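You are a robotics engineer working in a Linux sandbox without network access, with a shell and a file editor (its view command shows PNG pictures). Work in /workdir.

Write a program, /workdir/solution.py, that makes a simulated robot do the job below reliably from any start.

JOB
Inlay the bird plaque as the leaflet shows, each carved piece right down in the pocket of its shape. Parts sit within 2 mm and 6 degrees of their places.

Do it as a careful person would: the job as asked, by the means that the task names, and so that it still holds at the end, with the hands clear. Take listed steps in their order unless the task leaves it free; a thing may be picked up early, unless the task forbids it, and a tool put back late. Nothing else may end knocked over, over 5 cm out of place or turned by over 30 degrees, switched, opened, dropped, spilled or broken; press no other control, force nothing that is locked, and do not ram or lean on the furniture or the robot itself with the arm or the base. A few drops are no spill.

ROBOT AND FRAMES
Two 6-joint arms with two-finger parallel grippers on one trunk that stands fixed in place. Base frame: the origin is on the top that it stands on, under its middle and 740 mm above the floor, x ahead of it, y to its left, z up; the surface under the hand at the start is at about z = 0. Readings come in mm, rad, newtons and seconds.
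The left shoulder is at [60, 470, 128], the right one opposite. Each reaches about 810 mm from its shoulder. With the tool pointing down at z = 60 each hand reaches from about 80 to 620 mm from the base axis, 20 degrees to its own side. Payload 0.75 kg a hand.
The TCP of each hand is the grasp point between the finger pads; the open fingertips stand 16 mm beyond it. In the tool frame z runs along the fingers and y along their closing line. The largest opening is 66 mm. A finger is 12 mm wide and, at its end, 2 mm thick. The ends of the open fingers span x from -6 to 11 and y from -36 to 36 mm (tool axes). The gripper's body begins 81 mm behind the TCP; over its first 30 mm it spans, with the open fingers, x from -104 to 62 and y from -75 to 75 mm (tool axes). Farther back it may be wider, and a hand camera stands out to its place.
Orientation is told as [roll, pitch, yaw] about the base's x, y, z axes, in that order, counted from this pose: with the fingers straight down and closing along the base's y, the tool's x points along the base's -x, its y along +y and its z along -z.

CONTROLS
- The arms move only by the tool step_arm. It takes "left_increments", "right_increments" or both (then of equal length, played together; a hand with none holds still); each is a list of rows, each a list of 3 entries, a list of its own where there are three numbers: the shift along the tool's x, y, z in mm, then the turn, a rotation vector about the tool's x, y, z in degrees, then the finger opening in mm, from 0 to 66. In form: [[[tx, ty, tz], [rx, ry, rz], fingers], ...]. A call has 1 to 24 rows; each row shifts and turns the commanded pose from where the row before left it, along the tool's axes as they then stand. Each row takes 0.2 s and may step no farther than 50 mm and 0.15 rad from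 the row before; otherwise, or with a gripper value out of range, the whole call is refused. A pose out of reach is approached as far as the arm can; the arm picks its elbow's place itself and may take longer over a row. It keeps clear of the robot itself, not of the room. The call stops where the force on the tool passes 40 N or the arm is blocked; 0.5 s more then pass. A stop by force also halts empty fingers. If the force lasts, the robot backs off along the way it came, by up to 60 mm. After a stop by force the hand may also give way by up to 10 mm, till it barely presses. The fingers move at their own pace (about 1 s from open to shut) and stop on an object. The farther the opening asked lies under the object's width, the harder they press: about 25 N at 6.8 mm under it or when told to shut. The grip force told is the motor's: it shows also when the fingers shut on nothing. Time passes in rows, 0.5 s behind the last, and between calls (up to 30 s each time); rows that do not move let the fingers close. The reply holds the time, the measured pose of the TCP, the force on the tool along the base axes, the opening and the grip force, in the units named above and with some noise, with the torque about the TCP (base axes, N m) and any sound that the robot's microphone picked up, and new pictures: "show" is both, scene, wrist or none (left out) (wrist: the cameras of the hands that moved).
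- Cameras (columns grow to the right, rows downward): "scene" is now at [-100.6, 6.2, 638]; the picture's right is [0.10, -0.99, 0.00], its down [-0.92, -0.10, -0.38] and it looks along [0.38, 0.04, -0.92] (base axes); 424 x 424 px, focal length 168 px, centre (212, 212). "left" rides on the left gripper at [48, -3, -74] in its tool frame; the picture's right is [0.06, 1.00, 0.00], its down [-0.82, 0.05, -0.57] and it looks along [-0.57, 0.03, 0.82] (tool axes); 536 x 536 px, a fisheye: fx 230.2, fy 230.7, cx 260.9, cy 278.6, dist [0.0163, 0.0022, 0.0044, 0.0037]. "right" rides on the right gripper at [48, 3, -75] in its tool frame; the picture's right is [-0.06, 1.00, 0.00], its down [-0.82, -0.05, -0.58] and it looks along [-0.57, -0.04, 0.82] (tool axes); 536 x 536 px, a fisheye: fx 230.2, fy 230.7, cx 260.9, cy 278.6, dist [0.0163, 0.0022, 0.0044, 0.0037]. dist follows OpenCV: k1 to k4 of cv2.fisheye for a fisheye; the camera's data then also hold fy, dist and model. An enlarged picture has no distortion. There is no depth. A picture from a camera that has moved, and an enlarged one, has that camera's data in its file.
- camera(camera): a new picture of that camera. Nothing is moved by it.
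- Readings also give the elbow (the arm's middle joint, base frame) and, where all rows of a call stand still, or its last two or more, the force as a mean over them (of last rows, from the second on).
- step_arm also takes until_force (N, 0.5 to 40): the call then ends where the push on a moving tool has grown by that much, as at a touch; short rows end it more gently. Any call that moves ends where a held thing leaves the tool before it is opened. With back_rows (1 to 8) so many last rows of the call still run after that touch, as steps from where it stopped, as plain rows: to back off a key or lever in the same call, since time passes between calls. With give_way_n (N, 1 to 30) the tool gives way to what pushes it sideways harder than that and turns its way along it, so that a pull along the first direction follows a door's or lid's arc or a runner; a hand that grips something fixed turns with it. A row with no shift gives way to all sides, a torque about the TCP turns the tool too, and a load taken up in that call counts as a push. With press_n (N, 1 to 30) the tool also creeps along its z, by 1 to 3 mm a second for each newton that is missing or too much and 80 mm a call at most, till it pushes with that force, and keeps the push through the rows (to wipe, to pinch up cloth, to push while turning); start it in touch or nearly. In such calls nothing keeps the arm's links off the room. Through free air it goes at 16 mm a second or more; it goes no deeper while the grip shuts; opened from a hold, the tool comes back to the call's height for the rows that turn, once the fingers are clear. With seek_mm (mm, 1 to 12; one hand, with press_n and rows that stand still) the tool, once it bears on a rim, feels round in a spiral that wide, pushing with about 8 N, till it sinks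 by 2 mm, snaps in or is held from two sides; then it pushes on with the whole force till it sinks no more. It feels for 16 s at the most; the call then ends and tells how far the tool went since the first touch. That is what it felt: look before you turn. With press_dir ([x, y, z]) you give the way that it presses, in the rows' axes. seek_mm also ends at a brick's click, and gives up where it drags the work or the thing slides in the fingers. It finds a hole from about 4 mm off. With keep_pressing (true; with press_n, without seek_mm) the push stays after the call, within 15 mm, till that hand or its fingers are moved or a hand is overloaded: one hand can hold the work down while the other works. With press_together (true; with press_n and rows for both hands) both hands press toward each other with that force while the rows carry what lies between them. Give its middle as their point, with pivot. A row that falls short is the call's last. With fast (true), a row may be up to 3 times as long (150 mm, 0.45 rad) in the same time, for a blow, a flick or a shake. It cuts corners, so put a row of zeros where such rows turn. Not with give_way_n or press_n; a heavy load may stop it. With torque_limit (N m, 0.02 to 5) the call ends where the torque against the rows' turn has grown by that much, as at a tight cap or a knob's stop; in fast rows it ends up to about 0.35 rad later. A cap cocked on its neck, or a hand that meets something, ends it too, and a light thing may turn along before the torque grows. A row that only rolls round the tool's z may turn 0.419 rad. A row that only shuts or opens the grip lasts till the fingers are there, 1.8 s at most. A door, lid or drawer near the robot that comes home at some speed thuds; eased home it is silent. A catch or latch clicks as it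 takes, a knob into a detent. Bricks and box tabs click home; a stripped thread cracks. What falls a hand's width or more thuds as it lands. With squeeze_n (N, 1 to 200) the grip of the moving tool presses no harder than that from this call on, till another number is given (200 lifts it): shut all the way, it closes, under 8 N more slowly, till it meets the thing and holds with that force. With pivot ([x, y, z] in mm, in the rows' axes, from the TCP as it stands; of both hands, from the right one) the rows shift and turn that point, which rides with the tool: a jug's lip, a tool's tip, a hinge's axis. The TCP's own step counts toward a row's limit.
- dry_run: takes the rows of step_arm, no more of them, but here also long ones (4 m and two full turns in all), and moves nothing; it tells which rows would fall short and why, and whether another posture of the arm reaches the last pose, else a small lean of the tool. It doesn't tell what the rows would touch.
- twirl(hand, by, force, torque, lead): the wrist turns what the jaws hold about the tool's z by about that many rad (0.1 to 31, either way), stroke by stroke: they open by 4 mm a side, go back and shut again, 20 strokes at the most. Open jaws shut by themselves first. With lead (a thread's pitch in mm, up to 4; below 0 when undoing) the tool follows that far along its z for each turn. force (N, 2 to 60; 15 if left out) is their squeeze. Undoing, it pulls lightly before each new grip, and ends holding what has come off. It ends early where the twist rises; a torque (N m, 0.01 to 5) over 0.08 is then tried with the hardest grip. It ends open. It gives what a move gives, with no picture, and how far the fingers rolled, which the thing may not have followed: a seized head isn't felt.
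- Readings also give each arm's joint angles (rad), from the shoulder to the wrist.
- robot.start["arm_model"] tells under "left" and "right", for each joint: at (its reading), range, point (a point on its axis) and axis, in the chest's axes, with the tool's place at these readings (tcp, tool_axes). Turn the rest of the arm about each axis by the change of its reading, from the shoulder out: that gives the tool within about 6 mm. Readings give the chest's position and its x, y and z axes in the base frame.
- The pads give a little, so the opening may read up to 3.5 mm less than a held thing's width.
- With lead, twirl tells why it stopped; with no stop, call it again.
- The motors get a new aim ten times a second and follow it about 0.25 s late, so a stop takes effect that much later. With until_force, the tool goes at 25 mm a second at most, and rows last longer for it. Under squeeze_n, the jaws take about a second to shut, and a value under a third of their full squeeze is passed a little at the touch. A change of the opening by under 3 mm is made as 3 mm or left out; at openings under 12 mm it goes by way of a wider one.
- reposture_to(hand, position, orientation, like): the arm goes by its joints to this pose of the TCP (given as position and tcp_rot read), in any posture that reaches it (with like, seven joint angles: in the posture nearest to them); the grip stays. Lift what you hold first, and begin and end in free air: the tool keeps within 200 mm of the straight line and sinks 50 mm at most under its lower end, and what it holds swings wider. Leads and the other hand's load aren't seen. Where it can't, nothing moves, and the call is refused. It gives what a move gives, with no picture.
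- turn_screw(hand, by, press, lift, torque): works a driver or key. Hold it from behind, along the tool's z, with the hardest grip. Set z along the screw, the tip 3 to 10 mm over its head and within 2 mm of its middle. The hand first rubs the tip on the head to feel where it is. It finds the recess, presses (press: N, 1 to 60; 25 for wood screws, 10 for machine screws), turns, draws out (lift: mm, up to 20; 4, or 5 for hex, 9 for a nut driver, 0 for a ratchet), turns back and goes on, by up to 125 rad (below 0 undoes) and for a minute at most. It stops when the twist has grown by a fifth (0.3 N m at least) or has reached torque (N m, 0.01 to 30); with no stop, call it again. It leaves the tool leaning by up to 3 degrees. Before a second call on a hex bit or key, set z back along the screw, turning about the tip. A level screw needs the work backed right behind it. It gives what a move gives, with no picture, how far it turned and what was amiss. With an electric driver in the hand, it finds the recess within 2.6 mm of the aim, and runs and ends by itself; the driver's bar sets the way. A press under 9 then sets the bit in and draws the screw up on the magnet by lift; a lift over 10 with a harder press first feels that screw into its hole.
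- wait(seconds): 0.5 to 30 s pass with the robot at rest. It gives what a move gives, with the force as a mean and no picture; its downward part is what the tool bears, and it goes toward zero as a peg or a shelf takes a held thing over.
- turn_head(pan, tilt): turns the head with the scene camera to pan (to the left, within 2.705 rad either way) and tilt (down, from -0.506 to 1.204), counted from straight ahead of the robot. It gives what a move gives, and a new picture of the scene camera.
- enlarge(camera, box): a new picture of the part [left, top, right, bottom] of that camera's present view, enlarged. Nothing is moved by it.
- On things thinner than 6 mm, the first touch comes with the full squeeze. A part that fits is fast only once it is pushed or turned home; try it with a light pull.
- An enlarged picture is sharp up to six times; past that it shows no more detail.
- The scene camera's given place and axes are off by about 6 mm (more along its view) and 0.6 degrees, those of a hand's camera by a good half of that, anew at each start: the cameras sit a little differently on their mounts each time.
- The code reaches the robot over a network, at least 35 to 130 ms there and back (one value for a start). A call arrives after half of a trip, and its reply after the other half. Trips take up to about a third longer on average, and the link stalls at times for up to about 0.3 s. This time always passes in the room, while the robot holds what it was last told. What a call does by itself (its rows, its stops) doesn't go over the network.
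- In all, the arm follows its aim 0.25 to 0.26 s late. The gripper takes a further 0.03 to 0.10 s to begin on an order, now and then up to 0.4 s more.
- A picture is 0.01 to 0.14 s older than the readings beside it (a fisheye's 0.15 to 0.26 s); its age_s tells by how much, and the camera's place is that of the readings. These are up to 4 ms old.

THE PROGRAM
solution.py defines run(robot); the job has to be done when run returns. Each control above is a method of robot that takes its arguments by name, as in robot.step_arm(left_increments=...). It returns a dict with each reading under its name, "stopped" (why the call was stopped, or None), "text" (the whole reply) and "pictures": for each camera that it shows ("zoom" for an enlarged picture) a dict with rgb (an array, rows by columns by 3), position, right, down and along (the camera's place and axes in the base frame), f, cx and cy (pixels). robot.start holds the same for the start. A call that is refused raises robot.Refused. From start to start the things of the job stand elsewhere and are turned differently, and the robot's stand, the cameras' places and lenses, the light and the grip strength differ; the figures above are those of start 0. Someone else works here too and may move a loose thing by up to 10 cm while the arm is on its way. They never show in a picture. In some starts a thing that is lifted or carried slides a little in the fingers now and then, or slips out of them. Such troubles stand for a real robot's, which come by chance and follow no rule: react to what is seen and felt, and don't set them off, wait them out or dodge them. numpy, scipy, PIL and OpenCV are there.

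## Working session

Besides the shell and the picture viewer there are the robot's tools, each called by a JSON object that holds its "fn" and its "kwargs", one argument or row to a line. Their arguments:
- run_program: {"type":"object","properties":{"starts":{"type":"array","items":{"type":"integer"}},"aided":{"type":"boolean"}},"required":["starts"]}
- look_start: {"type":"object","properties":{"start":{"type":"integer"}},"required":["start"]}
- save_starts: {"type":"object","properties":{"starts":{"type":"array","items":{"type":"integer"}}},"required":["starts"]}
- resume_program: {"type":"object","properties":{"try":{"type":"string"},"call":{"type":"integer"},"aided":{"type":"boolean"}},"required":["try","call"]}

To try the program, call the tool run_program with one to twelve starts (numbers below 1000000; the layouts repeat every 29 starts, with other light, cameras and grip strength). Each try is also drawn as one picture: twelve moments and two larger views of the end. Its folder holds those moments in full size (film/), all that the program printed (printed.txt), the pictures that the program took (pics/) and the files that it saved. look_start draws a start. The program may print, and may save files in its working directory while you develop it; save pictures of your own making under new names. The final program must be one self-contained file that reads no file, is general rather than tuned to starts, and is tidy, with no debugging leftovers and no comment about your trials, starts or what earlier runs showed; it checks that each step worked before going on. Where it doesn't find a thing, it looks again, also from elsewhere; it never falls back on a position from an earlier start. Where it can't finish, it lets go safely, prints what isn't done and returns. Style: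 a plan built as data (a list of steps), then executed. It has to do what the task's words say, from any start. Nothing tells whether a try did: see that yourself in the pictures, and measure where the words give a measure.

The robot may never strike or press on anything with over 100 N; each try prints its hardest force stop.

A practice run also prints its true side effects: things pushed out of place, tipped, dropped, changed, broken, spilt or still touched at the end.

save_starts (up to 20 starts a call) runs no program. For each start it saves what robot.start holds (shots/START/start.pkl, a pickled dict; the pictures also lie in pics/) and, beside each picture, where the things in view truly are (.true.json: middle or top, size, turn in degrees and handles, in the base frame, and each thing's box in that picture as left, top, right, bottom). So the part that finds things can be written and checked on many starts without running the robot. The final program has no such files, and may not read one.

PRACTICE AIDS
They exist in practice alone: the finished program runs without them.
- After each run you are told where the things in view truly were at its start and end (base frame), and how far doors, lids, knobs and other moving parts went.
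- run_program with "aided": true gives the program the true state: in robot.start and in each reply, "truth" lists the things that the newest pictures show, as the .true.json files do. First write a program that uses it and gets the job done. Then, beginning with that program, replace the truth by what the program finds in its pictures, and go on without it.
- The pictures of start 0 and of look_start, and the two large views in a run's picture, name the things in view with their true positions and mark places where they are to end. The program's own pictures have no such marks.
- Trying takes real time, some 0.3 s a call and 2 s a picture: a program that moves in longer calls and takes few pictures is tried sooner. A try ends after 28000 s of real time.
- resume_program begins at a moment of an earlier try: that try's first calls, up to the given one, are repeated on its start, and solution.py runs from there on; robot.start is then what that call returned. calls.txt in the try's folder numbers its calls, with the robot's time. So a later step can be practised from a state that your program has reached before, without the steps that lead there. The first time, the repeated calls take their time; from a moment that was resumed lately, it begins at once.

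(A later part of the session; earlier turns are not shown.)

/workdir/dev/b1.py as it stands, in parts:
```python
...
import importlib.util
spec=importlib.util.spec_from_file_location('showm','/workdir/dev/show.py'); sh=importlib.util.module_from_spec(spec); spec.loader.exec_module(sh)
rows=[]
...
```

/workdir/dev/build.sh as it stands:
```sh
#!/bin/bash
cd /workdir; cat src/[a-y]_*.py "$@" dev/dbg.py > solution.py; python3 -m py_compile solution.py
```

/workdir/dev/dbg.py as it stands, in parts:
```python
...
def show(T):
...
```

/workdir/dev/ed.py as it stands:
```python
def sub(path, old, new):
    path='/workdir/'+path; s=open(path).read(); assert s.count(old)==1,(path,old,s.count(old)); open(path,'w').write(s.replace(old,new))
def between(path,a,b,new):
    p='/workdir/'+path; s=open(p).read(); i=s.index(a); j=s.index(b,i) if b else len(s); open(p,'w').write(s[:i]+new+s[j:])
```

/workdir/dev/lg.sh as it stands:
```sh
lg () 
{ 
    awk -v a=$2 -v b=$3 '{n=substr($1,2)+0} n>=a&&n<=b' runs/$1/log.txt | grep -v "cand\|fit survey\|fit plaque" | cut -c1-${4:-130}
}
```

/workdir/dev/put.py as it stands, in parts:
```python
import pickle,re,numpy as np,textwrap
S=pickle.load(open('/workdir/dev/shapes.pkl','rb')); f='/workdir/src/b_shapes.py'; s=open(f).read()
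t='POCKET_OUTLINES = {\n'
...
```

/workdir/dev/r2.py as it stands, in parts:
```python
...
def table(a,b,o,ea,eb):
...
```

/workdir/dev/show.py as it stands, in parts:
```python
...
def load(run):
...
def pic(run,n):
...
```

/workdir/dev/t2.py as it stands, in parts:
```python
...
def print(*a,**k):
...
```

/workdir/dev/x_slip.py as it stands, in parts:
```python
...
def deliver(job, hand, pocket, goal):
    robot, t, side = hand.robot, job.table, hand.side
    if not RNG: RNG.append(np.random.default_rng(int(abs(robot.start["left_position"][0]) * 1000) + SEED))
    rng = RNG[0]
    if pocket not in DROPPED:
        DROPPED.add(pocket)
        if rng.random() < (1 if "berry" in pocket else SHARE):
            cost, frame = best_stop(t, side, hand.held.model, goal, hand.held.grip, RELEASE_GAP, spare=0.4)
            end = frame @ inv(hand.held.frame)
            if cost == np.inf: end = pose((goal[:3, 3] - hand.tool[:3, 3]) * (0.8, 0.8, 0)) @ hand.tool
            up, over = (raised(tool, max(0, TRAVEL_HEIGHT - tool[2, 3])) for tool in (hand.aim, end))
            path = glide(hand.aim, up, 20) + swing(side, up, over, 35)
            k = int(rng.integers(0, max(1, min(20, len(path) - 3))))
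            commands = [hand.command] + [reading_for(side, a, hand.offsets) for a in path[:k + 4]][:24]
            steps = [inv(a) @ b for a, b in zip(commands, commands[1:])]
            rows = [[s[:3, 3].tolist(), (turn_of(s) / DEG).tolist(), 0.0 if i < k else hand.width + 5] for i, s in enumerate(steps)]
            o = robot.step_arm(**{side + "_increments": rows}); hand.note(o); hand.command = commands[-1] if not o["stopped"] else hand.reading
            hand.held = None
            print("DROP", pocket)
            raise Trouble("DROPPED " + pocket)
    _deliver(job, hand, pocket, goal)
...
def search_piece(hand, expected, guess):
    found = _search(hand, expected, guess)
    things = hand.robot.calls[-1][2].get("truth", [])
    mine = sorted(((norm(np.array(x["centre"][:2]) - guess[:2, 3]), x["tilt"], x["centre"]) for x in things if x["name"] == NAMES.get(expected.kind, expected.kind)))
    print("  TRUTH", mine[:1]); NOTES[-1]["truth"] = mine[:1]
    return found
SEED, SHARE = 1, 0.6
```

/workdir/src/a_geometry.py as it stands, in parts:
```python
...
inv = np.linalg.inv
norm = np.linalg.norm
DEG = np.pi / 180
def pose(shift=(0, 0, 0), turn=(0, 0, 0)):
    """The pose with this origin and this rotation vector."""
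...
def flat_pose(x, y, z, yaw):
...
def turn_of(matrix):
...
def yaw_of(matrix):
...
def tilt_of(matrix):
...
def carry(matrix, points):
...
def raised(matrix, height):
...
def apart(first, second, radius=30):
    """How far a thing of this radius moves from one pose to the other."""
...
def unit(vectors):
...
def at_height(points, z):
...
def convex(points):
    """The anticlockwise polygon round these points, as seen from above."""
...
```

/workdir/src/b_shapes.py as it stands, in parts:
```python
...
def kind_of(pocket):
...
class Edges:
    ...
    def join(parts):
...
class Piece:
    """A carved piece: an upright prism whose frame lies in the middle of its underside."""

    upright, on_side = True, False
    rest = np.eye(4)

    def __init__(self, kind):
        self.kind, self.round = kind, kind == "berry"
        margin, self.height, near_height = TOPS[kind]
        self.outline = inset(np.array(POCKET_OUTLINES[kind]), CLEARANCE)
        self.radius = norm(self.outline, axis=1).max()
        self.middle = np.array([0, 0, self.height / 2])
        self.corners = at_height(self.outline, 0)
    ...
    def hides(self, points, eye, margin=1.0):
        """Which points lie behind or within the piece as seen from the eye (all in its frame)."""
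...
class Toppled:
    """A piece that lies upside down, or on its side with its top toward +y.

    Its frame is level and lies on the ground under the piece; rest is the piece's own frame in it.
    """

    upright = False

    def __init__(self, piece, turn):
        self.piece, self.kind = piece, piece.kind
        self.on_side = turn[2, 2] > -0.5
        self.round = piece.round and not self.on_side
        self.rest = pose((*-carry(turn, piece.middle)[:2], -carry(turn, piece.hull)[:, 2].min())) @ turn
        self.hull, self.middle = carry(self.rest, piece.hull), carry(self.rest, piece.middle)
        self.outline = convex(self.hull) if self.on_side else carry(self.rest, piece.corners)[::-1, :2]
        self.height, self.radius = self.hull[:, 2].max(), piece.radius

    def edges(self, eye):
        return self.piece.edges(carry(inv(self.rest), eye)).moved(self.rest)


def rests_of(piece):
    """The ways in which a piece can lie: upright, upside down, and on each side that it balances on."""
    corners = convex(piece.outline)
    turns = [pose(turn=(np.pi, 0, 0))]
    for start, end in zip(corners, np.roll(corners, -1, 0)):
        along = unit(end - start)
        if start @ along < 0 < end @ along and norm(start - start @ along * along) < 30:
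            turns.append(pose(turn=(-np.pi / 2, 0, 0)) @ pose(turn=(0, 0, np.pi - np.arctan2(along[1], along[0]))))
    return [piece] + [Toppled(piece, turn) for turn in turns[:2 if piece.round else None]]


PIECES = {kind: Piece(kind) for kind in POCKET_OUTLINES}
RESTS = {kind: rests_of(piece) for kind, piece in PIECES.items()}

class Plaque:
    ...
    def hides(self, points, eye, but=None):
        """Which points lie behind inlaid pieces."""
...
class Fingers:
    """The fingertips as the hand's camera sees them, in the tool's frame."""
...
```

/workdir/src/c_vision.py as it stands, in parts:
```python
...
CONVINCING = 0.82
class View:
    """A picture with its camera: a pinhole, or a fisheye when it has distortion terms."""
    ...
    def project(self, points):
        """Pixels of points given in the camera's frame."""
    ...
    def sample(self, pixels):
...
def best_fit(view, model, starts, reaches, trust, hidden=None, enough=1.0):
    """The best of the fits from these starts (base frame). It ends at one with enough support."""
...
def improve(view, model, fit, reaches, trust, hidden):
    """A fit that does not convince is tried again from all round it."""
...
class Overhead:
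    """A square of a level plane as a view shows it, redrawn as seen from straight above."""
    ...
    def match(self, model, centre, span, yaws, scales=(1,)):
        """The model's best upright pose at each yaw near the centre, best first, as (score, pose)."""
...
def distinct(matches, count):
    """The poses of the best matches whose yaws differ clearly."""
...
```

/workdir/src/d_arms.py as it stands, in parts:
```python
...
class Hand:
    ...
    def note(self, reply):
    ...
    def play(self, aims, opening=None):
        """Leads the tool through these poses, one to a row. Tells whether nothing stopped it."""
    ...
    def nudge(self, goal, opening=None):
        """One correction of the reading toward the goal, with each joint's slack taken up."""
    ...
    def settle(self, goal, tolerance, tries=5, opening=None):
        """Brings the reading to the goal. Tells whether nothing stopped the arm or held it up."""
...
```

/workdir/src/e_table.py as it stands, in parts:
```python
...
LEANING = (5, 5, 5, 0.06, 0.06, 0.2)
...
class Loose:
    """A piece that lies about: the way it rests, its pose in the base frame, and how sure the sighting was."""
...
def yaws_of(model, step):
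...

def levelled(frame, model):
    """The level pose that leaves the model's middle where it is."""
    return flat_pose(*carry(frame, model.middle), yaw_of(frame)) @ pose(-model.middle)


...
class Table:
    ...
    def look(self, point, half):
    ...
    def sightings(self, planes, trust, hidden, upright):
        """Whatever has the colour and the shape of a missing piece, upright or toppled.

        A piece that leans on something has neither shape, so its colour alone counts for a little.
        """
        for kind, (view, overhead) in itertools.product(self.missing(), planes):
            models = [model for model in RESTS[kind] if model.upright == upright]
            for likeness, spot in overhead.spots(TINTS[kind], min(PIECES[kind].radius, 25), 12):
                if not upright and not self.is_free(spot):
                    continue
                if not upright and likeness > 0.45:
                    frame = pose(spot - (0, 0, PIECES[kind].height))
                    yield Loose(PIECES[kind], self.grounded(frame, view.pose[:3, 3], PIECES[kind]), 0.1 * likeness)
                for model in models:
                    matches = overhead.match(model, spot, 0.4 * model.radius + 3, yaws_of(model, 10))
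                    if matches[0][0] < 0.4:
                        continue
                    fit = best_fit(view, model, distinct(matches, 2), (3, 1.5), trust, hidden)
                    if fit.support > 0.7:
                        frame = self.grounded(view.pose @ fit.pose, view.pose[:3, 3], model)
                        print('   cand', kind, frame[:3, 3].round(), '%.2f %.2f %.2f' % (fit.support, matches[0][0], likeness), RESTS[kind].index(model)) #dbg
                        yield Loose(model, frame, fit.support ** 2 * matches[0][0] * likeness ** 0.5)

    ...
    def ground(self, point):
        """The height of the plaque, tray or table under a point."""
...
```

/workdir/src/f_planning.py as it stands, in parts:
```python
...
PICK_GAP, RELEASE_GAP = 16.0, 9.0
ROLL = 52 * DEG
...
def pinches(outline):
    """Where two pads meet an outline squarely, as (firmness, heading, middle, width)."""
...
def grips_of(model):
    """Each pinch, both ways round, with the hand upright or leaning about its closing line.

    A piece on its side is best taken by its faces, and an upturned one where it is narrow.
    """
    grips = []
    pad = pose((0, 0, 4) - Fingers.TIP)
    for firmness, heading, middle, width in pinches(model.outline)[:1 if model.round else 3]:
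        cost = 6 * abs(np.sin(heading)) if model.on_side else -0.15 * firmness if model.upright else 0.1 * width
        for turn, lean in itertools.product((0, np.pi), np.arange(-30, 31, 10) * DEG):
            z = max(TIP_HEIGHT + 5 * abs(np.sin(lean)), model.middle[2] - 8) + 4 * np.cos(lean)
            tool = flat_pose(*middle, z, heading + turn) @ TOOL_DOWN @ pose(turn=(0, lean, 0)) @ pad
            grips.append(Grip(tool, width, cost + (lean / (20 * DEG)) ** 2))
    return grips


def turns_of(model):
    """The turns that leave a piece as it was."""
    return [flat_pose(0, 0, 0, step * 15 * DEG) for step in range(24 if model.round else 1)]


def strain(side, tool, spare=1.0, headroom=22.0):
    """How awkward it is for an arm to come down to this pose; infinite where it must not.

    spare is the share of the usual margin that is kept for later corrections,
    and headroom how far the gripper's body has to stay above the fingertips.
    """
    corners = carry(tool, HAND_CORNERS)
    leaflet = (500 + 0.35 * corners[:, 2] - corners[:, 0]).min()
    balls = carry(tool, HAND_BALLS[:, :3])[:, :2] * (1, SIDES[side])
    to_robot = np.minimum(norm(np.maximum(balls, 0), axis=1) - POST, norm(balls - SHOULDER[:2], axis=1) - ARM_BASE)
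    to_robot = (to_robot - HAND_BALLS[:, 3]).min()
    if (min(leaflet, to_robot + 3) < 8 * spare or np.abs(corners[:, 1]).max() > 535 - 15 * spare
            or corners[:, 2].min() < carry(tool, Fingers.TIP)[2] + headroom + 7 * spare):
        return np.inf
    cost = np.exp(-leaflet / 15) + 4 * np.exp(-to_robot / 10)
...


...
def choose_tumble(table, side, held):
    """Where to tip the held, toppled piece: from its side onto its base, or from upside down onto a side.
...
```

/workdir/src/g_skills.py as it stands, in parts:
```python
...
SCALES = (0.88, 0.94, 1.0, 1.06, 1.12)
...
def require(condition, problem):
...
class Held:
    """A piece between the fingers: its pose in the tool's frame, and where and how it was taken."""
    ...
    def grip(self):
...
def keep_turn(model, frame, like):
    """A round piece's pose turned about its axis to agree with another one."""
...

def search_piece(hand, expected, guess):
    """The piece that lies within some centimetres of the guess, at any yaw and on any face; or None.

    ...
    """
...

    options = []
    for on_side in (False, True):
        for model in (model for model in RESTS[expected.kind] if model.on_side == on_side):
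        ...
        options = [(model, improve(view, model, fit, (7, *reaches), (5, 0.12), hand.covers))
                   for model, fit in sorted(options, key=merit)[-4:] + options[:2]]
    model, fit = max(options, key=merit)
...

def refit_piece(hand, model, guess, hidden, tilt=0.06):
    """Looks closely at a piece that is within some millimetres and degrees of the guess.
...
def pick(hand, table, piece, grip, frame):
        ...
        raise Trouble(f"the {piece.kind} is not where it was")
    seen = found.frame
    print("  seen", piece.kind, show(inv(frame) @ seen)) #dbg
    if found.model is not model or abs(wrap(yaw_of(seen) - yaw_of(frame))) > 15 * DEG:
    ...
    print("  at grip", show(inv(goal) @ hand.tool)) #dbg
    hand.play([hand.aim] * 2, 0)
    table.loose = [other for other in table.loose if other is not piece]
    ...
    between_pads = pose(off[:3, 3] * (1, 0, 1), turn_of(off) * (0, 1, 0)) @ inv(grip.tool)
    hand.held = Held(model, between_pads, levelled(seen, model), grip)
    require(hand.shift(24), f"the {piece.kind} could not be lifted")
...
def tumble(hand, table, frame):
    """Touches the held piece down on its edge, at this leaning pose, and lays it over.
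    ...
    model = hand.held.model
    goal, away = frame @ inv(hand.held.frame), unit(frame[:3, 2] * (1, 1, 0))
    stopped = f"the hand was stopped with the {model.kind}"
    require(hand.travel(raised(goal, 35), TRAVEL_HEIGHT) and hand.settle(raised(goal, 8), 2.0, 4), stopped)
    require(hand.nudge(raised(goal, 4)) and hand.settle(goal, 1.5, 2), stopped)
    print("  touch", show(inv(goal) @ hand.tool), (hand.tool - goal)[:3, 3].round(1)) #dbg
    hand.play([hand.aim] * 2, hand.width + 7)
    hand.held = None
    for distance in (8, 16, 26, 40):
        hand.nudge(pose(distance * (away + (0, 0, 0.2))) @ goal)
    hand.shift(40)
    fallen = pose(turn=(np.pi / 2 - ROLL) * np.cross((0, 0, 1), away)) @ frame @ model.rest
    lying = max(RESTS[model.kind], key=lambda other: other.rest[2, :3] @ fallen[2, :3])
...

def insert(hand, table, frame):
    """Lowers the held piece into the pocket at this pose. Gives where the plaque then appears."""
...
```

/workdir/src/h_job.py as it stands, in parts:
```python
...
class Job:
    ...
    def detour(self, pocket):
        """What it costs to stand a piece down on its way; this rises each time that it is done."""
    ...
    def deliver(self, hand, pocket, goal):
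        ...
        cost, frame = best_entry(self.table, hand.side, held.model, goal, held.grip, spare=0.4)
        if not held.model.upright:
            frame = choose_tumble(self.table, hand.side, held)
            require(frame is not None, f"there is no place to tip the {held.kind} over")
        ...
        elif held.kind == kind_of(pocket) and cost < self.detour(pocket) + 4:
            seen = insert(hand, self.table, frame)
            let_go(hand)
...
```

```bash
cd /workdir && source dev/lg.sh; lg 022_start2 504 800 | grep "touch\|tumble\| grip \|held" | head -24; cat > /tmp/q.py <<'EOF'
exec(open('/workdir/dev/lib.py').read())
for k in PIECES:
    m=RESTS[k][1]
    print(k,[(round(f,1),round(h/DEG),round(w),mid.round().tolist()) for f,h,mid,w in pinches(m.outline)[:5]], [round(float(r.height)) for r in RESTS[k][2:]])
EOF
python3 /tmp/q.py
```

```text
#509  grip right -0.5 0 width 25 at [ 292. -189.    6.] short leaf 0
#511  grip right 10.4 0 width 24 at [ 289. -190.    6.] short leaf 1
#515   over grip [0.21 -0.02 0.19 | 0.1 0.4 0.2]
#519   at grip [-0.48 0.56 -0.54 | 0.0 -0.4 0.2]
#522   held short leaf 0.79 moved [0.37 -0.33 -0.09 | -0.8 -0.3 0.1] width 22.7 24.2
#522   tumble cost 1.3
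#522  tumble [ 330. -300.   16.]
#528   touch [0.47 -0.95 -0.27 | 0.2 -0.1 -0.0] [-0.5 -0.8 -0.6]
#534  grip right 8.0 0 width 17 at [ 330. -315.    6.] short leaf 4
#536  grip right 10.4 0 width 24 at [ 332. -297.    6.] short leaf 1
#541   over grip [-1.14 0.62 1.35 | 0.1 -0.1 0.1]
#547   at grip [-0.15 0.07 -0.96 | -0.1 -0.3 0.1]
#550   held short leaf 0.75 moved [-0.10 -0.22 -0.16 | -0.4 -0.0 -0.8] width 22.7 24.2
#550   tumble cost 1.2
#550  tumble [ 330. -300.   16.]
#557   touch [-0.63 -1.16 -0.18 | 0.2 -0.2 0.2] [ 0.6 -0.9 -0.8]
#563  grip right 8.0 0 width 17 at [ 330. -315.    6.] short leaf 4
#565  grip right 10.4 0 width 24 at [ 332. -299.    6.] short leaf 1
#570   over grip [-1.52 -0.83 -0.34 | -0.1 -0.3 0.6]
#575   at grip [0.85 0.18 0.08 | -0.1 -0.3 -0.1]
#578   held short leaf 0.72 moved [0.36 -0.18 -0.65 | -0.5 -0.3 -0.9] width 22.7 24.2
#578   tumble cost 1.2
#578  tumble [ 330. -300.   16.]
#583   touch [0.72 -1.25 0.30 | 0.1 0.2 0.1] [-0.7 -0.5 -1.2]
body [(np.float64(3.2), 62, 44, [-2.0, 1.0])] [48, 45, 45]
wing [(np.float64(5.5), 68, 25, [0.0, -0.0]), (np.float64(4.3), 174, 51, [-0.0, -2.0])] [51, 25, 27, 25]
tail [(np.float64(3.4), 70, 18, [-0.0, 0.0]), (np.float64(2.6), 8, 29, [0.0, -1.0])] [30, 21, 29, 19]
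branch [(np.float64(10.7), 8, 15, [-0.0, 0.0])] [15, 15]
long leaf [(np.float64(7.2), 170, 21, [-0.0, -0.0]), (np.float64(3.7), 14, 21, [-0.0, 0.0])] [21, 21, 21, 21]
short leaf [(np.float64(6.9), 158, 25, [-0.0, -0.0]), (np.float64(3.6), 14, 24, [-0.0, 0.0])] [24, 25, 24, 25]
berry [(np.float64(5.0), 78, 18, [0.0, 0.0]), (np.float64(5.0), 168, 18, [0.0, 0.0]), (np.float64(5.0), 102, 18, [0.0, 0.0]), (np.float64(5.0), 12, 18, [-0.0, 0.0]), (np.float64(4.8), 56, 18, [-0.0, 0.0])] [18]
```

```bash
cd /workdir && cat > /tmp/p.py <<'EOF'
import sys; sys.path.insert(0,'/workdir/dev')
from ed import *
sub('src/e_table.py', '''def levelled(frame, model):
    """The level pose that leaves the model's middle where it is."""
    return flat_pose''', '''def turns_of(model):
    """The turns that leave a piece as it was."""
    return [flat_pose(0, 0, 0, step * 15 * DEG) for step in range(24 if model.round else 1)]


def nearest_rest(kind, frame):
    """The way of lying that comes nearest to a piece's own pose, and the pose that goes with it."""
    model, turn = max(itertools.product(RESTS[kind], turns_of(PIECES[kind])),
                      key=lambda option: option[0].rest[2, :3] @ (frame @ option[1])[2, :3])
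    return model, frame @ turn @ inv(model.rest)


def levelled(frame, model):
    """The level pose that leaves the model's middle where it is, unless it plainly leans on something."""
    if tilt_of(frame) > 12 * DEG and not model.round:
        return frame
    return flat_pose''')
between('src/f_planning.py', 'def turns_of(model):', 'def strain(', '')
sub('src/f_planning.py', '''        cost = 6 * abs(np.sin(heading)) if model.on_side else -0.15 * firmness if model.upright else 0.1 * width
''', '''        cost = 6 * abs(np.sin(heading)) if model.on_side else 0.1 * width * (not model.upright) - 0.15 * firmness
''')
sub('src/f_planning.py', "cost + (lean / (20 * DEG)) ** 2))", "cost + (lean / ((20 if model.upright else 12) * DEG)) ** 2))")
between('src/g_skills.py', 'def search_piece(', 'def refit_piece(', '''def looks_flat(view, frame):
    """Whether a berry (camera frame) shows its base: on its domed top, shade and sheen vary apart."""
    spots = np.mgrid[-7:7.5:0.5, -7:7.5:0.5].reshape(2, -1).T
    spots = spots[norm(spots, axis=1) < 7.3]
    colours = np.log(3 + view.sample(view.project(carry(frame, at_height(spots, PIECES["berry"].height)))))
    blur = np.exp(-0.5 * norm(spots[:, None] - spots, axis=2) ** 2)
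    red, green, _ = (blur @ colours).T / blur.sum(1)
    return np.linalg.eigvalsh(np.cov(red, green))[0] < 0.011 ** 2


def search_piece(hand, expected, guess):
    """The piece that lies within some centimetres of the guess, at any yaw, on any face or leaning; or None.

    Where the picture leaves it open, its top is taken to face the way that was expected.
    """
    view = hand.look(carry(guess, expected.middle), expected.radius + 38)
    reaches = (3, 1.5, 0.8, 0.5)

    def merit(option):
        model, fit = option
        agrees = (view.pose @ fit.pose @ model.rest)[:3, 2] @ (guess @ expected.rest)[:3, 2] > 0.7
        return fit.support + 0.06 * agrees + 0.02 * (model is expected)

    options = [(expected, best_fit(view, expected, [guess], reaches, (5, 0.06), hand.covers))]
    for on_side in (False, True):
        for model in (model for model in RESTS[expected.kind] if model.on_side == on_side):
            top = guess[:3, 3] + (0, 0, model.height)
            overhead = Overhead(view, top, model.radius + 50, 0.8, hand.covers)
            options += [(model, best_fit(view, model, [start], reaches, (5, 0.06), hand.covers))
                        for start in distinct(overhead.match(model, top, 34, yaws_of(model, 7.5), SCALES), 3)]
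        if any(fit.support > CONVINCING for _, fit in options):
            break
    else:
        options = [(model, improve(view, model, fit, (7, *reaches), (5, 0.2), hand.covers))
                   for model, fit in sorted(options, key=merit)[-4:] + options[:3]]
    model, fit = max(options, key=merit)
    note("search " + model.kind, view, model, fit, hand.covers, hand) #dbg
    if fit.support < 0.68:
        return None
    model, frame = nearest_rest(model.kind, view.pose @ fit.pose @ model.rest)
    if model.round:
        model = RESTS[model.kind][int(looks_flat(view, inv(view.pose) @ frame))]
    print("  rests", RESTS[model.kind].index(expected), "->", RESTS[model.kind].index(model), [round(max([float(f.support) for m, f in options if m is r] + [0]), 2) for r in RESTS[model.kind]], "tilt", round(tilt_of(frame) / DEG)) #dbg
    return Loose(model, keep_turn(model, frame, guess))


''')
between('src/g_skills.py', '''    seen = found.frame
''', '''    hand.play([hand.aim] * 2, 0)''', '''    seen, lying = found.frame, levelled(found.frame, found.model)
    print("  seen", piece.kind, show(inv(frame) @ seen)) #dbg
    if found.model is not model or norm(turn_of(inv(frame) @ lying)) > 15 * DEG:
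        piece.model, piece.frame = found.model, lying
        grip.failures -= 1
        return
    stopped = f"the hand was stopped at the {piece.kind}"
    require(hand.settle(lying @ raised(grip.tool, 19), 2.0, opening=grip.width + PICK_GAP), stopped)
    seen, support = refit_piece(hand, model, seen, hand.covers)
    require(support > 0.55, f"the {piece.kind} is not where it was")
    lying = levelled(seen, model)
    goal = lying @ grip.tool
    print("  over grip", show(inv(raised(goal, 19)) @ hand.tool)) #dbg
    require(hand.settle(lying @ raised(grip.tool, 12), 2.0, 3) and hand.settle(goal, 1.2), stopped)
    require(apart(hand.tool, goal) < 5, stopped)
    print("  at grip", show(inv(goal) @ hand.tool)) #dbg
''')
sub('src/g_skills.py', "Held(model, between_pads, levelled(seen, model), grip)", "Held(model, between_pads, lying, grip)")
sub('src/g_skills.py', '''    hand.play([hand.aim] * 2, hand.width + 7)
    hand.held = None
    for distance in (8, 16, 26, 40):
        hand.nudge(pose(distance * (away + (0, 0, 0.2))) @ goal)
''', '''    hand.play([hand.aim] * 2, hand.width + 5.5)
    hand.held = None
    for distance, height in ((7, 0), (14, 0), (24, 3), (40, 8)):
        hand.nudge(pose(distance * away + (0, 0, height)) @ goal)
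''')
between('src/g_skills.py', "    fallen = pose(turn=", "def insert(", '''    fall = pose(turn=(np.pi / 2 - ROLL) * np.cross((0, 0, 1), away))
    model, fallen = nearest_rest(model.kind, fall @ frame @ model.rest)
    table.loose.append(Loose(model, flat_pose(*spot[:2], table.ground(spot), yaw_of(fallen))))


''')
sub('src/g_skills.py', '''unit(frame[:3, 2] * (1, 1, 0))
''', '''unit(frame[:3, 2] * (1, 1, 0))
    spot = carry(frame, model.middle) + 8 * away
''')
between('src/h_job.py', "        if not held.model.upright:\n", "            seen = insert(", '''        tipping = None if held.model.upright else choose_tumble(self.table, hand.side, held)
        if tipping is not None:
            print(" tumble", tipping[:3, 3].round()) #dbg
            held.planned.failures += not held.model.on_side
            tumble(hand, self.table, tipping)
        elif held.model is PIECES[kind_of(pocket)] and cost < self.detour(pocket) + 4:
''')
EOF
python3 /tmp/p.py; cat dev/t1.py
```

```text
"""fits of all rests in recorded hand views -> /tmp/t1.pkl"""
exec(open('/workdir/dev/lib.py').read())
from show import load,pic
def covers(h): return lambda P: Fingers(h['width']).hides(carry(h['camera'],P),h['camera'][:3,3])
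def yaws(model,step): return [0.0] if model.round else np.arange(0,360,step)*DEG
def locate(view,model,guess,hidden):
    top=guess[:3,3]+(0,0,model.height)
    matches=Overhead(view,top,model.radius+50,0.8,hidden).match(model,top,34,yaws(model,7.5),SCALES)
    fit=best_fit(view,model,distinct(matches,3),(3,1.5,0.8,0.5),(5,0.06),hidden)
    return fit,matches[0][0]
def cases():
    out=[]
    for s in range(4):
        run=f'020_start{s}'; last=None
        for N in load(run)[1]:
            if N['what'].startswith('view'):
                k=(N['what'],tuple(N['where'])); c=c+1 if k==last else 0; last=k
                w=N['where']; g={15:6.3,16:6.3,18:6.3,19:6.3,13:6.3,27:6.3,33:24,34:24,31:24}.get(int(w[2]),0)
                out.append(dict(run=run,n=int(N['tag'][:3]),kind=N['what'][5:],tilt=N['truth']['tilt'],cam=N['cam'],hand=N['hand'],guess=pose((w[0],w[1],g)),c=c,where=w))
    return out
def view_of(c):
    v=View(pic(c['run'],c['n'])); v.pose=c['cam']; return v
def work(c):
    cv2.setNumThreads(1); v=view_of(c); t=time.time()
    c['fits']=[locate(v,m,c['guess'],covers(c['hand'])) for m in RESTS[c['kind']]]; c['t']=time.time()-t; c['f']=v.focal[0]; return c
if __name__=='__main__':
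    import multiprocessing as mp
    R=mp.Pool(2).map(work,[c for c in cases() if c['c']<2],1); pickle.dump(R,open('/tmp/t1.pkl','wb'))
    for a,b in itertools.groupby(R,lambda c:(c['run'],tuple(c['where']))):
        b=list(b); print(a[0][-1],b[0]['n'],'%-10s %3d'%(b[0]['kind'],b[0]['tilt']),' | '.join(' '.join('%2.0f'%(99*f.support) for f,_ in c['fits']).ljust(17) for c in b))
    print(np.mean([c['t'] for c in R]))
```

```bash
cd /workdir && cat > /tmp/p.py <<'EOF'
import sys; sys.path.insert(0,'/workdir/dev')
from ed import *
sub('src/g_skills.py', '''    options = [(expected, best_fit(view, expected, [guess], reaches, (5, 0.06), hand.covers))]
''', '''    options = []
''')
sub('src/g_skills.py', '''            options += [(model, best_fit(view, model, [start], reaches, (5, 0.06), hand.covers))
                        for start in distinct(overhead.match(model, top, 34, yaws_of(model, 7.5), SCALES), 3)]
''', '''            starts = distinct(overhead.match(model, top, 34, yaws_of(model, 7.5), SCALES), 3)
            options += [(model, best_fit(view, model, [start], reaches, (5, 0.06), hand.covers))
                        for start in starts + [guess] * (model is expected)]
''')
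sub('src/g_skills.py', "[-4:] + options[:3]]", "[-4:] + options[:2]]")
EOF
python3 /tmp/p.py
cat > dev/t3.py <<'EOF'
"""search_piece replayed on recorded views"""
exec(open('/workdir/dev/lib.py').read())
import importlib.util
spec=importlib.util.spec_from_file_location('showm','/workdir/dev/show.py'); sh=importlib.util.module_from_spec(spec); spec.loader.exec_module(sh)
LAST={}
def note(what,view,model,fit,*a): LAST['fit']=fit
def show(T): return ''
import builtins
def print(*a,**k): pass
class Fake:
    def __init__(s,c): s.c=c
    def look(s,*a):
        v=View(sh.pic(s.c['run'],s.c['n'])); v.pose=s.c['cam']; return v
    def covers(s,P): h=s.c['hand']; return Fingers(h['width']).hides(carry(h['camera'],P),h['camera'][:3,3])
def cases():
    out=[]
    for run in ['020_start%d'%s for s in range(4)]+['022_start%d'%s for s in (2,4,6,11)]:
        for N in sh.load(run)[1]:
            if N['what'].startswith('view'):
                w=N['where']; g={15:6.3,16:6.3,18:6.3,19:6.3,13:6.3,27:6.3,33:24,34:24,31:24}.get(int(w[2]),0)
                out.append(dict(run=run,n=int(N['tag'][:3]),kind=N['what'][5:],tilt=N['truth']['tilt'],cam=N['cam'],hand=N['hand'],guess=pose((w[0]+3,w[1]-3,g))))
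            elif N['what'].startswith('search') and N.get('truth') and N['truth'][0][0]<30:
                _,tilt,w=N['truth'][0]; g=0 if w[2]<13 else 24 if w[2]>29 else 6.3
                out.append(dict(run=run,n=int(N['tag'].split('_')[0]),kind=N['what'][7:],tilt=tilt,cam=N['cam'],hand=N['hand'],guess=pose((w[0]+3,w[1]-3,g))))
    return out
def work(c):
    cv2.setNumThreads(1); t=time.time()
    f=search_piece(Fake(c),PIECES[c['kind']],c['guess'])
    c.update(t=time.time()-t,support=LAST['fit'].support,est=None if f is None else round(tilt_of(f.frame@f.model.rest)/DEG),rest=None if f is None else RESTS[c['kind']].index(f.model))
    return c
if __name__=='__main__':
    import multiprocessing as mp
    sel=eval('lambda c:'+sys.argv[1])
    R=mp.Pool(2).map(work,[c for c in cases() if sel(c)],1)
    ok=[c['est'] is not None and abs(c['est']-c['tilt'])<10 for c in R]
    builtins.print(len(R),sum(ok),'time',np.mean([c['t'] for c in R]))
    builtins.print(' | '.join('%s %d %s t%d e%s %.2f'%(c['run'][2:].replace('start',''),c['n'],c['kind'][:6],c['tilt'],c['est'],c['support']) for c,o in zip(R,ok) if not o or 8<c['tilt']<80))
EOF
time python3 dev/t3.py "8<c['tilt']<80 or 100<c['tilt']<172 or c['kind']=='berry'"
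```

```text
48 41 time 1.1253105749686558
0_1 253 short  t24 e24 0.98 | 0_1 255 short  t24 e22 0.96 | 0_1 257 short  t24 eNone 0.57 | 0_3 202 long l t23 e11 0.75 | 0_3 204 long l t23 e14 0.91 | 0_3 206 long l t23 e7 0.86 | 2_6 897 berry t90 e100 0.75 | 2_11 53 body t36 eNone 0.48 | 2_11 62 body t36 eNone 0.47 | 2_11 1045 berry t180 e1 0.88
real	0m30.869s
user	0m47.400s
sys	0m0.907s
```

```bash
cd /workdir && grep "fit search body" runs/022_start11/log.txt | cut -d' ' -f1 | tr '\n' ' '; python3 dev/show.py 4 330 022_start11 53p 62p 1045 020_start1 257p 020_start3 202p 204p 206p 022_start6 897
```

```text
#37 #53 #62 #96 #98 #100 #175 #177 #237 #239 #290 #292 #294 #296 
```

View /workdir/pics/m.png

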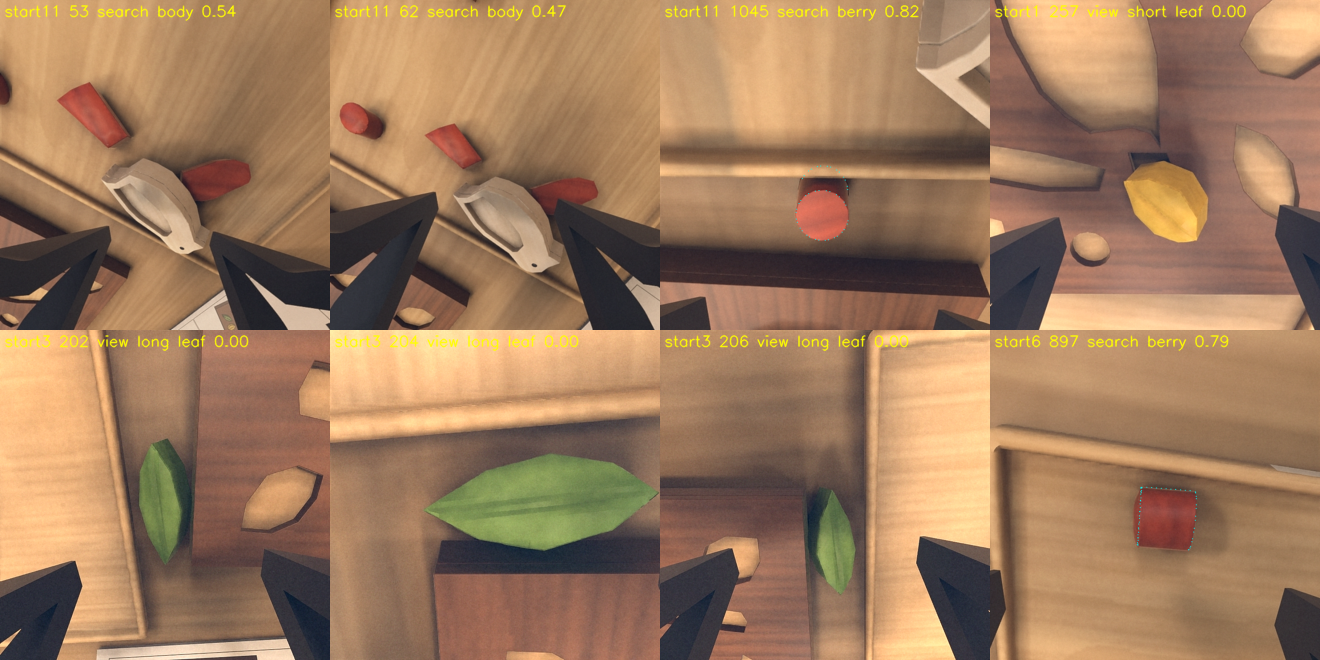

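```bash
cd /workdir && cat > /tmp/p.py <<'EOF'
import sys; sys.path.insert(0,'/workdir/dev')
from ed import *
sub('src/b_shapes.py', "    upright, on_side = True, False\n", "    upright, on_side, leaning = True, False, False\n")
sub('src/b_shapes.py', '''    """A piece that lies upside down, or on its side with its top toward +y.
''', '''    """A piece that lies upside down, or with its top toward +y: on its side, or leaning on something.
''')
sub('src/b_shapes.py', '''        self.on_side = turn[2, 2] > -0.5
''', '''        self.on_side, self.leaning = turn[2, 2] > -0.5, turn[2, 2] > 0.5
''')
between('src/b_shapes.py', "def rests_of(", "PIECES = ", '''def rests_of(piece):
    """The ways in which a piece can lie: upright, upside down, and on or toward each side that it balances on."""
    corners = convex(piece.outline)
    yaws = []
    for start, end in zip(corners, np.roll(corners, -1, 0)):
        along = unit(end - start)
        if start @ along < 0 < end @ along and norm(start - start @ along * along) < 30:
            yaws.append(np.pi - np.arctan2(along[1], along[0]))
    turns = [(180, 0)] + ([(-90, 0)] if piece.round else list(itertools.product((-90, -30), yaws)))
    return [piece] + [Toppled(piece, pose(turn=(roll * DEG, 0, 0)) @ pose(turn=(0, 0, yaw))) for roll, yaw in turns]


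''')
sub('src/e_table.py', '''    """The way of lying that comes nearest to a piece's own pose, and the pose that goes with it."""
    model, turn = max(itertools.product(RESTS[kind], turns_of(PIECES[kind])),
''', '''    """The way of lying flat that comes nearest to a piece's own pose, and the pose that goes with it."""
    model, turn = max(itertools.product((model for model in RESTS[kind] if not model.leaning), turns_of(PIECES[kind])),
''')
sub('src/g_skills.py', "+ 0.02 * (model is expected)", "+ 0.02 * (model is expected) - 0.05 * model.leaning")
EOF
python3 /tmp/p.py; time python3 dev/t3.py "c['tilt']>8"; cat dev/t2.py
```

```text
165 159 time 1.2760696295535925
0_0 97 tail t90 e101 0.84 | 0_1 134 long l t90 eNone 0.67 | 0_1 205 short  t90 eNone 0.63 | 0_1 253 short  t24 e24 0.98 | 0_1 255 short  t24 e24 0.84 | 0_1 257 short  t24 e24 0.93 | 0_2 270 short  t90 eNone 0.61 | 0_3 202 long l t23 e23 0.90 | 0_3 204 long l t23 e24 0.94 | 0_3 206 long l t23 e7 0.86 | 2_11 53 body t36 e35 0.95 | 2_11 62 body t36 e35 0.94 | 2_11 1045 berry t180 e1 0.88
"""survey on recorded scene tiles with toppled pieces"""
exec(open('/workdir/dev/lib.py').read())
import builtins
from show import load,pic
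NAMES={'bird body':'body','bird wing':'wing','bird tail':'tail'}
cands=[]
def print(*a,**k):
    if a[0]=='   cand': cands.append(a)
def work(job):
    run,n,things=job; cv2.setNumThreads(1); del cands[:]
    class Rb:
        start=pickle.load(open(f'/workdir/shots/{int(run.split("start")[1])%29}/start.pkl','rb')); it=iter([pic(run,k) for k in (n-2,n-1,n)])
        def enlarge(self,**k): return {'pictures':{'zoom':next(self.it)}}
    T=Table(Rb()); t0=time.time(); T.survey(False)
    TR={(NAMES.get(t['name'],t['name']),tuple(t['centre'])):t['tilt'] for t in things if NAMES.get(t['name'],t['name']) in PIECES}
    out=f'{run} {n} {time.time()-t0:.0f}s plaque={T.frame is not None} '; used=set()
    for (k,c),tilt in TR.items():
        m=[p for p in T.loose if p.kind==k and norm(p.frame[:2,3]-c[:2])<22]
        used|=set(m)
        if not m: out+=f' MISS({k} {tilt} {c})'
        else:
            p=min(m,key=lambda p:norm(p.frame[:2,3]-c[:2])); got=0 if p.model.upright else 90 if p.model.on_side else 180
            if tilt or got or p.merit<.3: out+=f' {k[:2]}{tilt}>{got}:{p.merit:.2f}'
    for p in T.loose:
        if p not in used: out+=f' FALSE({p.kind} {RESTS[p.kind].index(p.model)} {p.frame[:2,3].round()} {p.merit:.2f})'
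    return out
if __name__=='__main__':
    jobs=[]
    for s in range(4):
        run=f'020_start{s}'; S=[N for N in load(run)[1] if N['what'].startswith('scene')]
        jobs+=[(run,int(N['tag'][:3]),N['things']) for N in (S[-1],)]
    import multiprocessing as mp
    for o in mp.Pool(2).imap(work,jobs): builtins.print(o)
real	1m48.313s
user	3m23.678s
sys	0m0.715s
```

```bash
cd /workdir && cat > /tmp/p.py <<'EOF'
import sys; sys.path.insert(0,'/workdir/dev')
from ed import *
sub('src/e_table.py', '''        """Whatever has the colour and the shape of a missing piece, upright or toppled.

        A piece that leans on something has neither shape, so its colour alone counts for a little.
        """
''', '''        """Whatever has the colour and the shape of a missing piece, upright or toppled."""
''')
between('src/e_table.py', "                if not upright and likeness > 0.45:", "                for model in models:", "")
sub('src/e_table.py', "best_fit(view, model, distinct(matches, 2), (3, 1.5), trust, hidden)", "best_fit(view, model, distinct(matches, 2), (3, 1.5), LEANING if model.leaning else trust, hidden)")
sub('dev/t2.py', "for N in (S[-1],)]", "for N in (S[-1],S[len(S)//2])]")
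sub('dev/t2.py', "got=0 if p.model.upright else", "got=0 if p.model.upright else 30 if p.model.leaning else")
EOF
python3 /tmp/p.py; time python3 dev/t2.py
```

```text
020_start0 298 13s plaque=True  bo90>90:0.26 MISS(tail 90 (322.0, 142.0, 10.0)) lo90>90:0.25 lo180>0:0.53 sh90>90:0.41 MISS(berry 90 (286.0, 109.0, 33.0)) FALSE(berry 0 [325. 147.] 0.32) FALSE(tail 3 [284. 114.] 0.22)
020_start0 180 9s plaque=True  bo90>90:0.26 ta90>0:0.27 lo90>90:0.33 lo180>0:0.52
020_start1 302 14s plaque=True  bo0>0:0.23 wi180>0:0.26 lo90>90:0.43 lo90>90:0.46 lo90>90:0.51 sh24>30:0.61 sh180>0:0.52 sh90>90:0.56 be90>90:0.65 be90>90:0.27
020_start1 179 8s plaque=True  bo0>0:0.25 wi180>0:0.25 lo90>90:0.53 lo90>90:0.48 lo90>90:0.49
020_start2 289 9s plaque=True  br90>0:0.28 lo90>90:0.48 lo90>90:0.53 lo90>90:0.31 sh90>90:0.47 sh180>0:0.41 be90>0:0.32
020_start2 169 6s plaque=True  br90>0:0.29 lo90>90:0.51 lo90>90:0.32
020_start3 323 18s plaque=True  bo180>180:0.23 wi90>90:0.63 ta90>90:0.63 br180>0:0.27 lo23>30:0.33 lo180>0:0.54 sh90>90:0.50 sh90>0:0.35 MISS(berry 90 (27.0, 254.0, 9.0))
020_start3 200 14s plaque=True  bo180>180:0.23 wi90>90:0.64 ta90>90:0.64 br180>0:0.28 lo23>30:0.34 lo180>0:0.54
real	0m47.686s
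user	1m20.469s
sys	0m0.256s
```

```bash
cd /workdir && python3 - <<'EOF'
import sys; sys.path.insert(0,'/workdir/dev')
from ed import *
sub('dev/x_slip.py', '''        if rng.random() < (1 if "berry" in pocket else SHARE):
''', '''        draw = rng.random()
        if draw > 0.55 and hand.held.model.upright and hand.held.planned.width < 48 and ("leaf" not in pocket or "short" in pocket):
            tipping = choose_tumble(t, side, hand.held)
            if tipping is not None:
                print(" tumble", tipping[:3, 3].round()); tumble(hand, t, tipping); return
        elif draw < SHARE:
''')
sub('dev/x_slip.py', "SEED, SHARE = 1, 0.6", "SEED, SHARE = 2, 0.45")
sub('dev/x_slip.py', '''print("  TRUTH", mine[:1])''', '''print("  TRUTH", mine[:1], "" if found else "NONE")''')
sub('dev/rec.py', "re.findall(r'[\\d.]+',t[t.index('['):])", "re.findall(r'[\\d.]+',t[t.index('['):t.index(']')])")
EOF
dev/build.sh dev/x_slip.py
```

```text
(no output)
```

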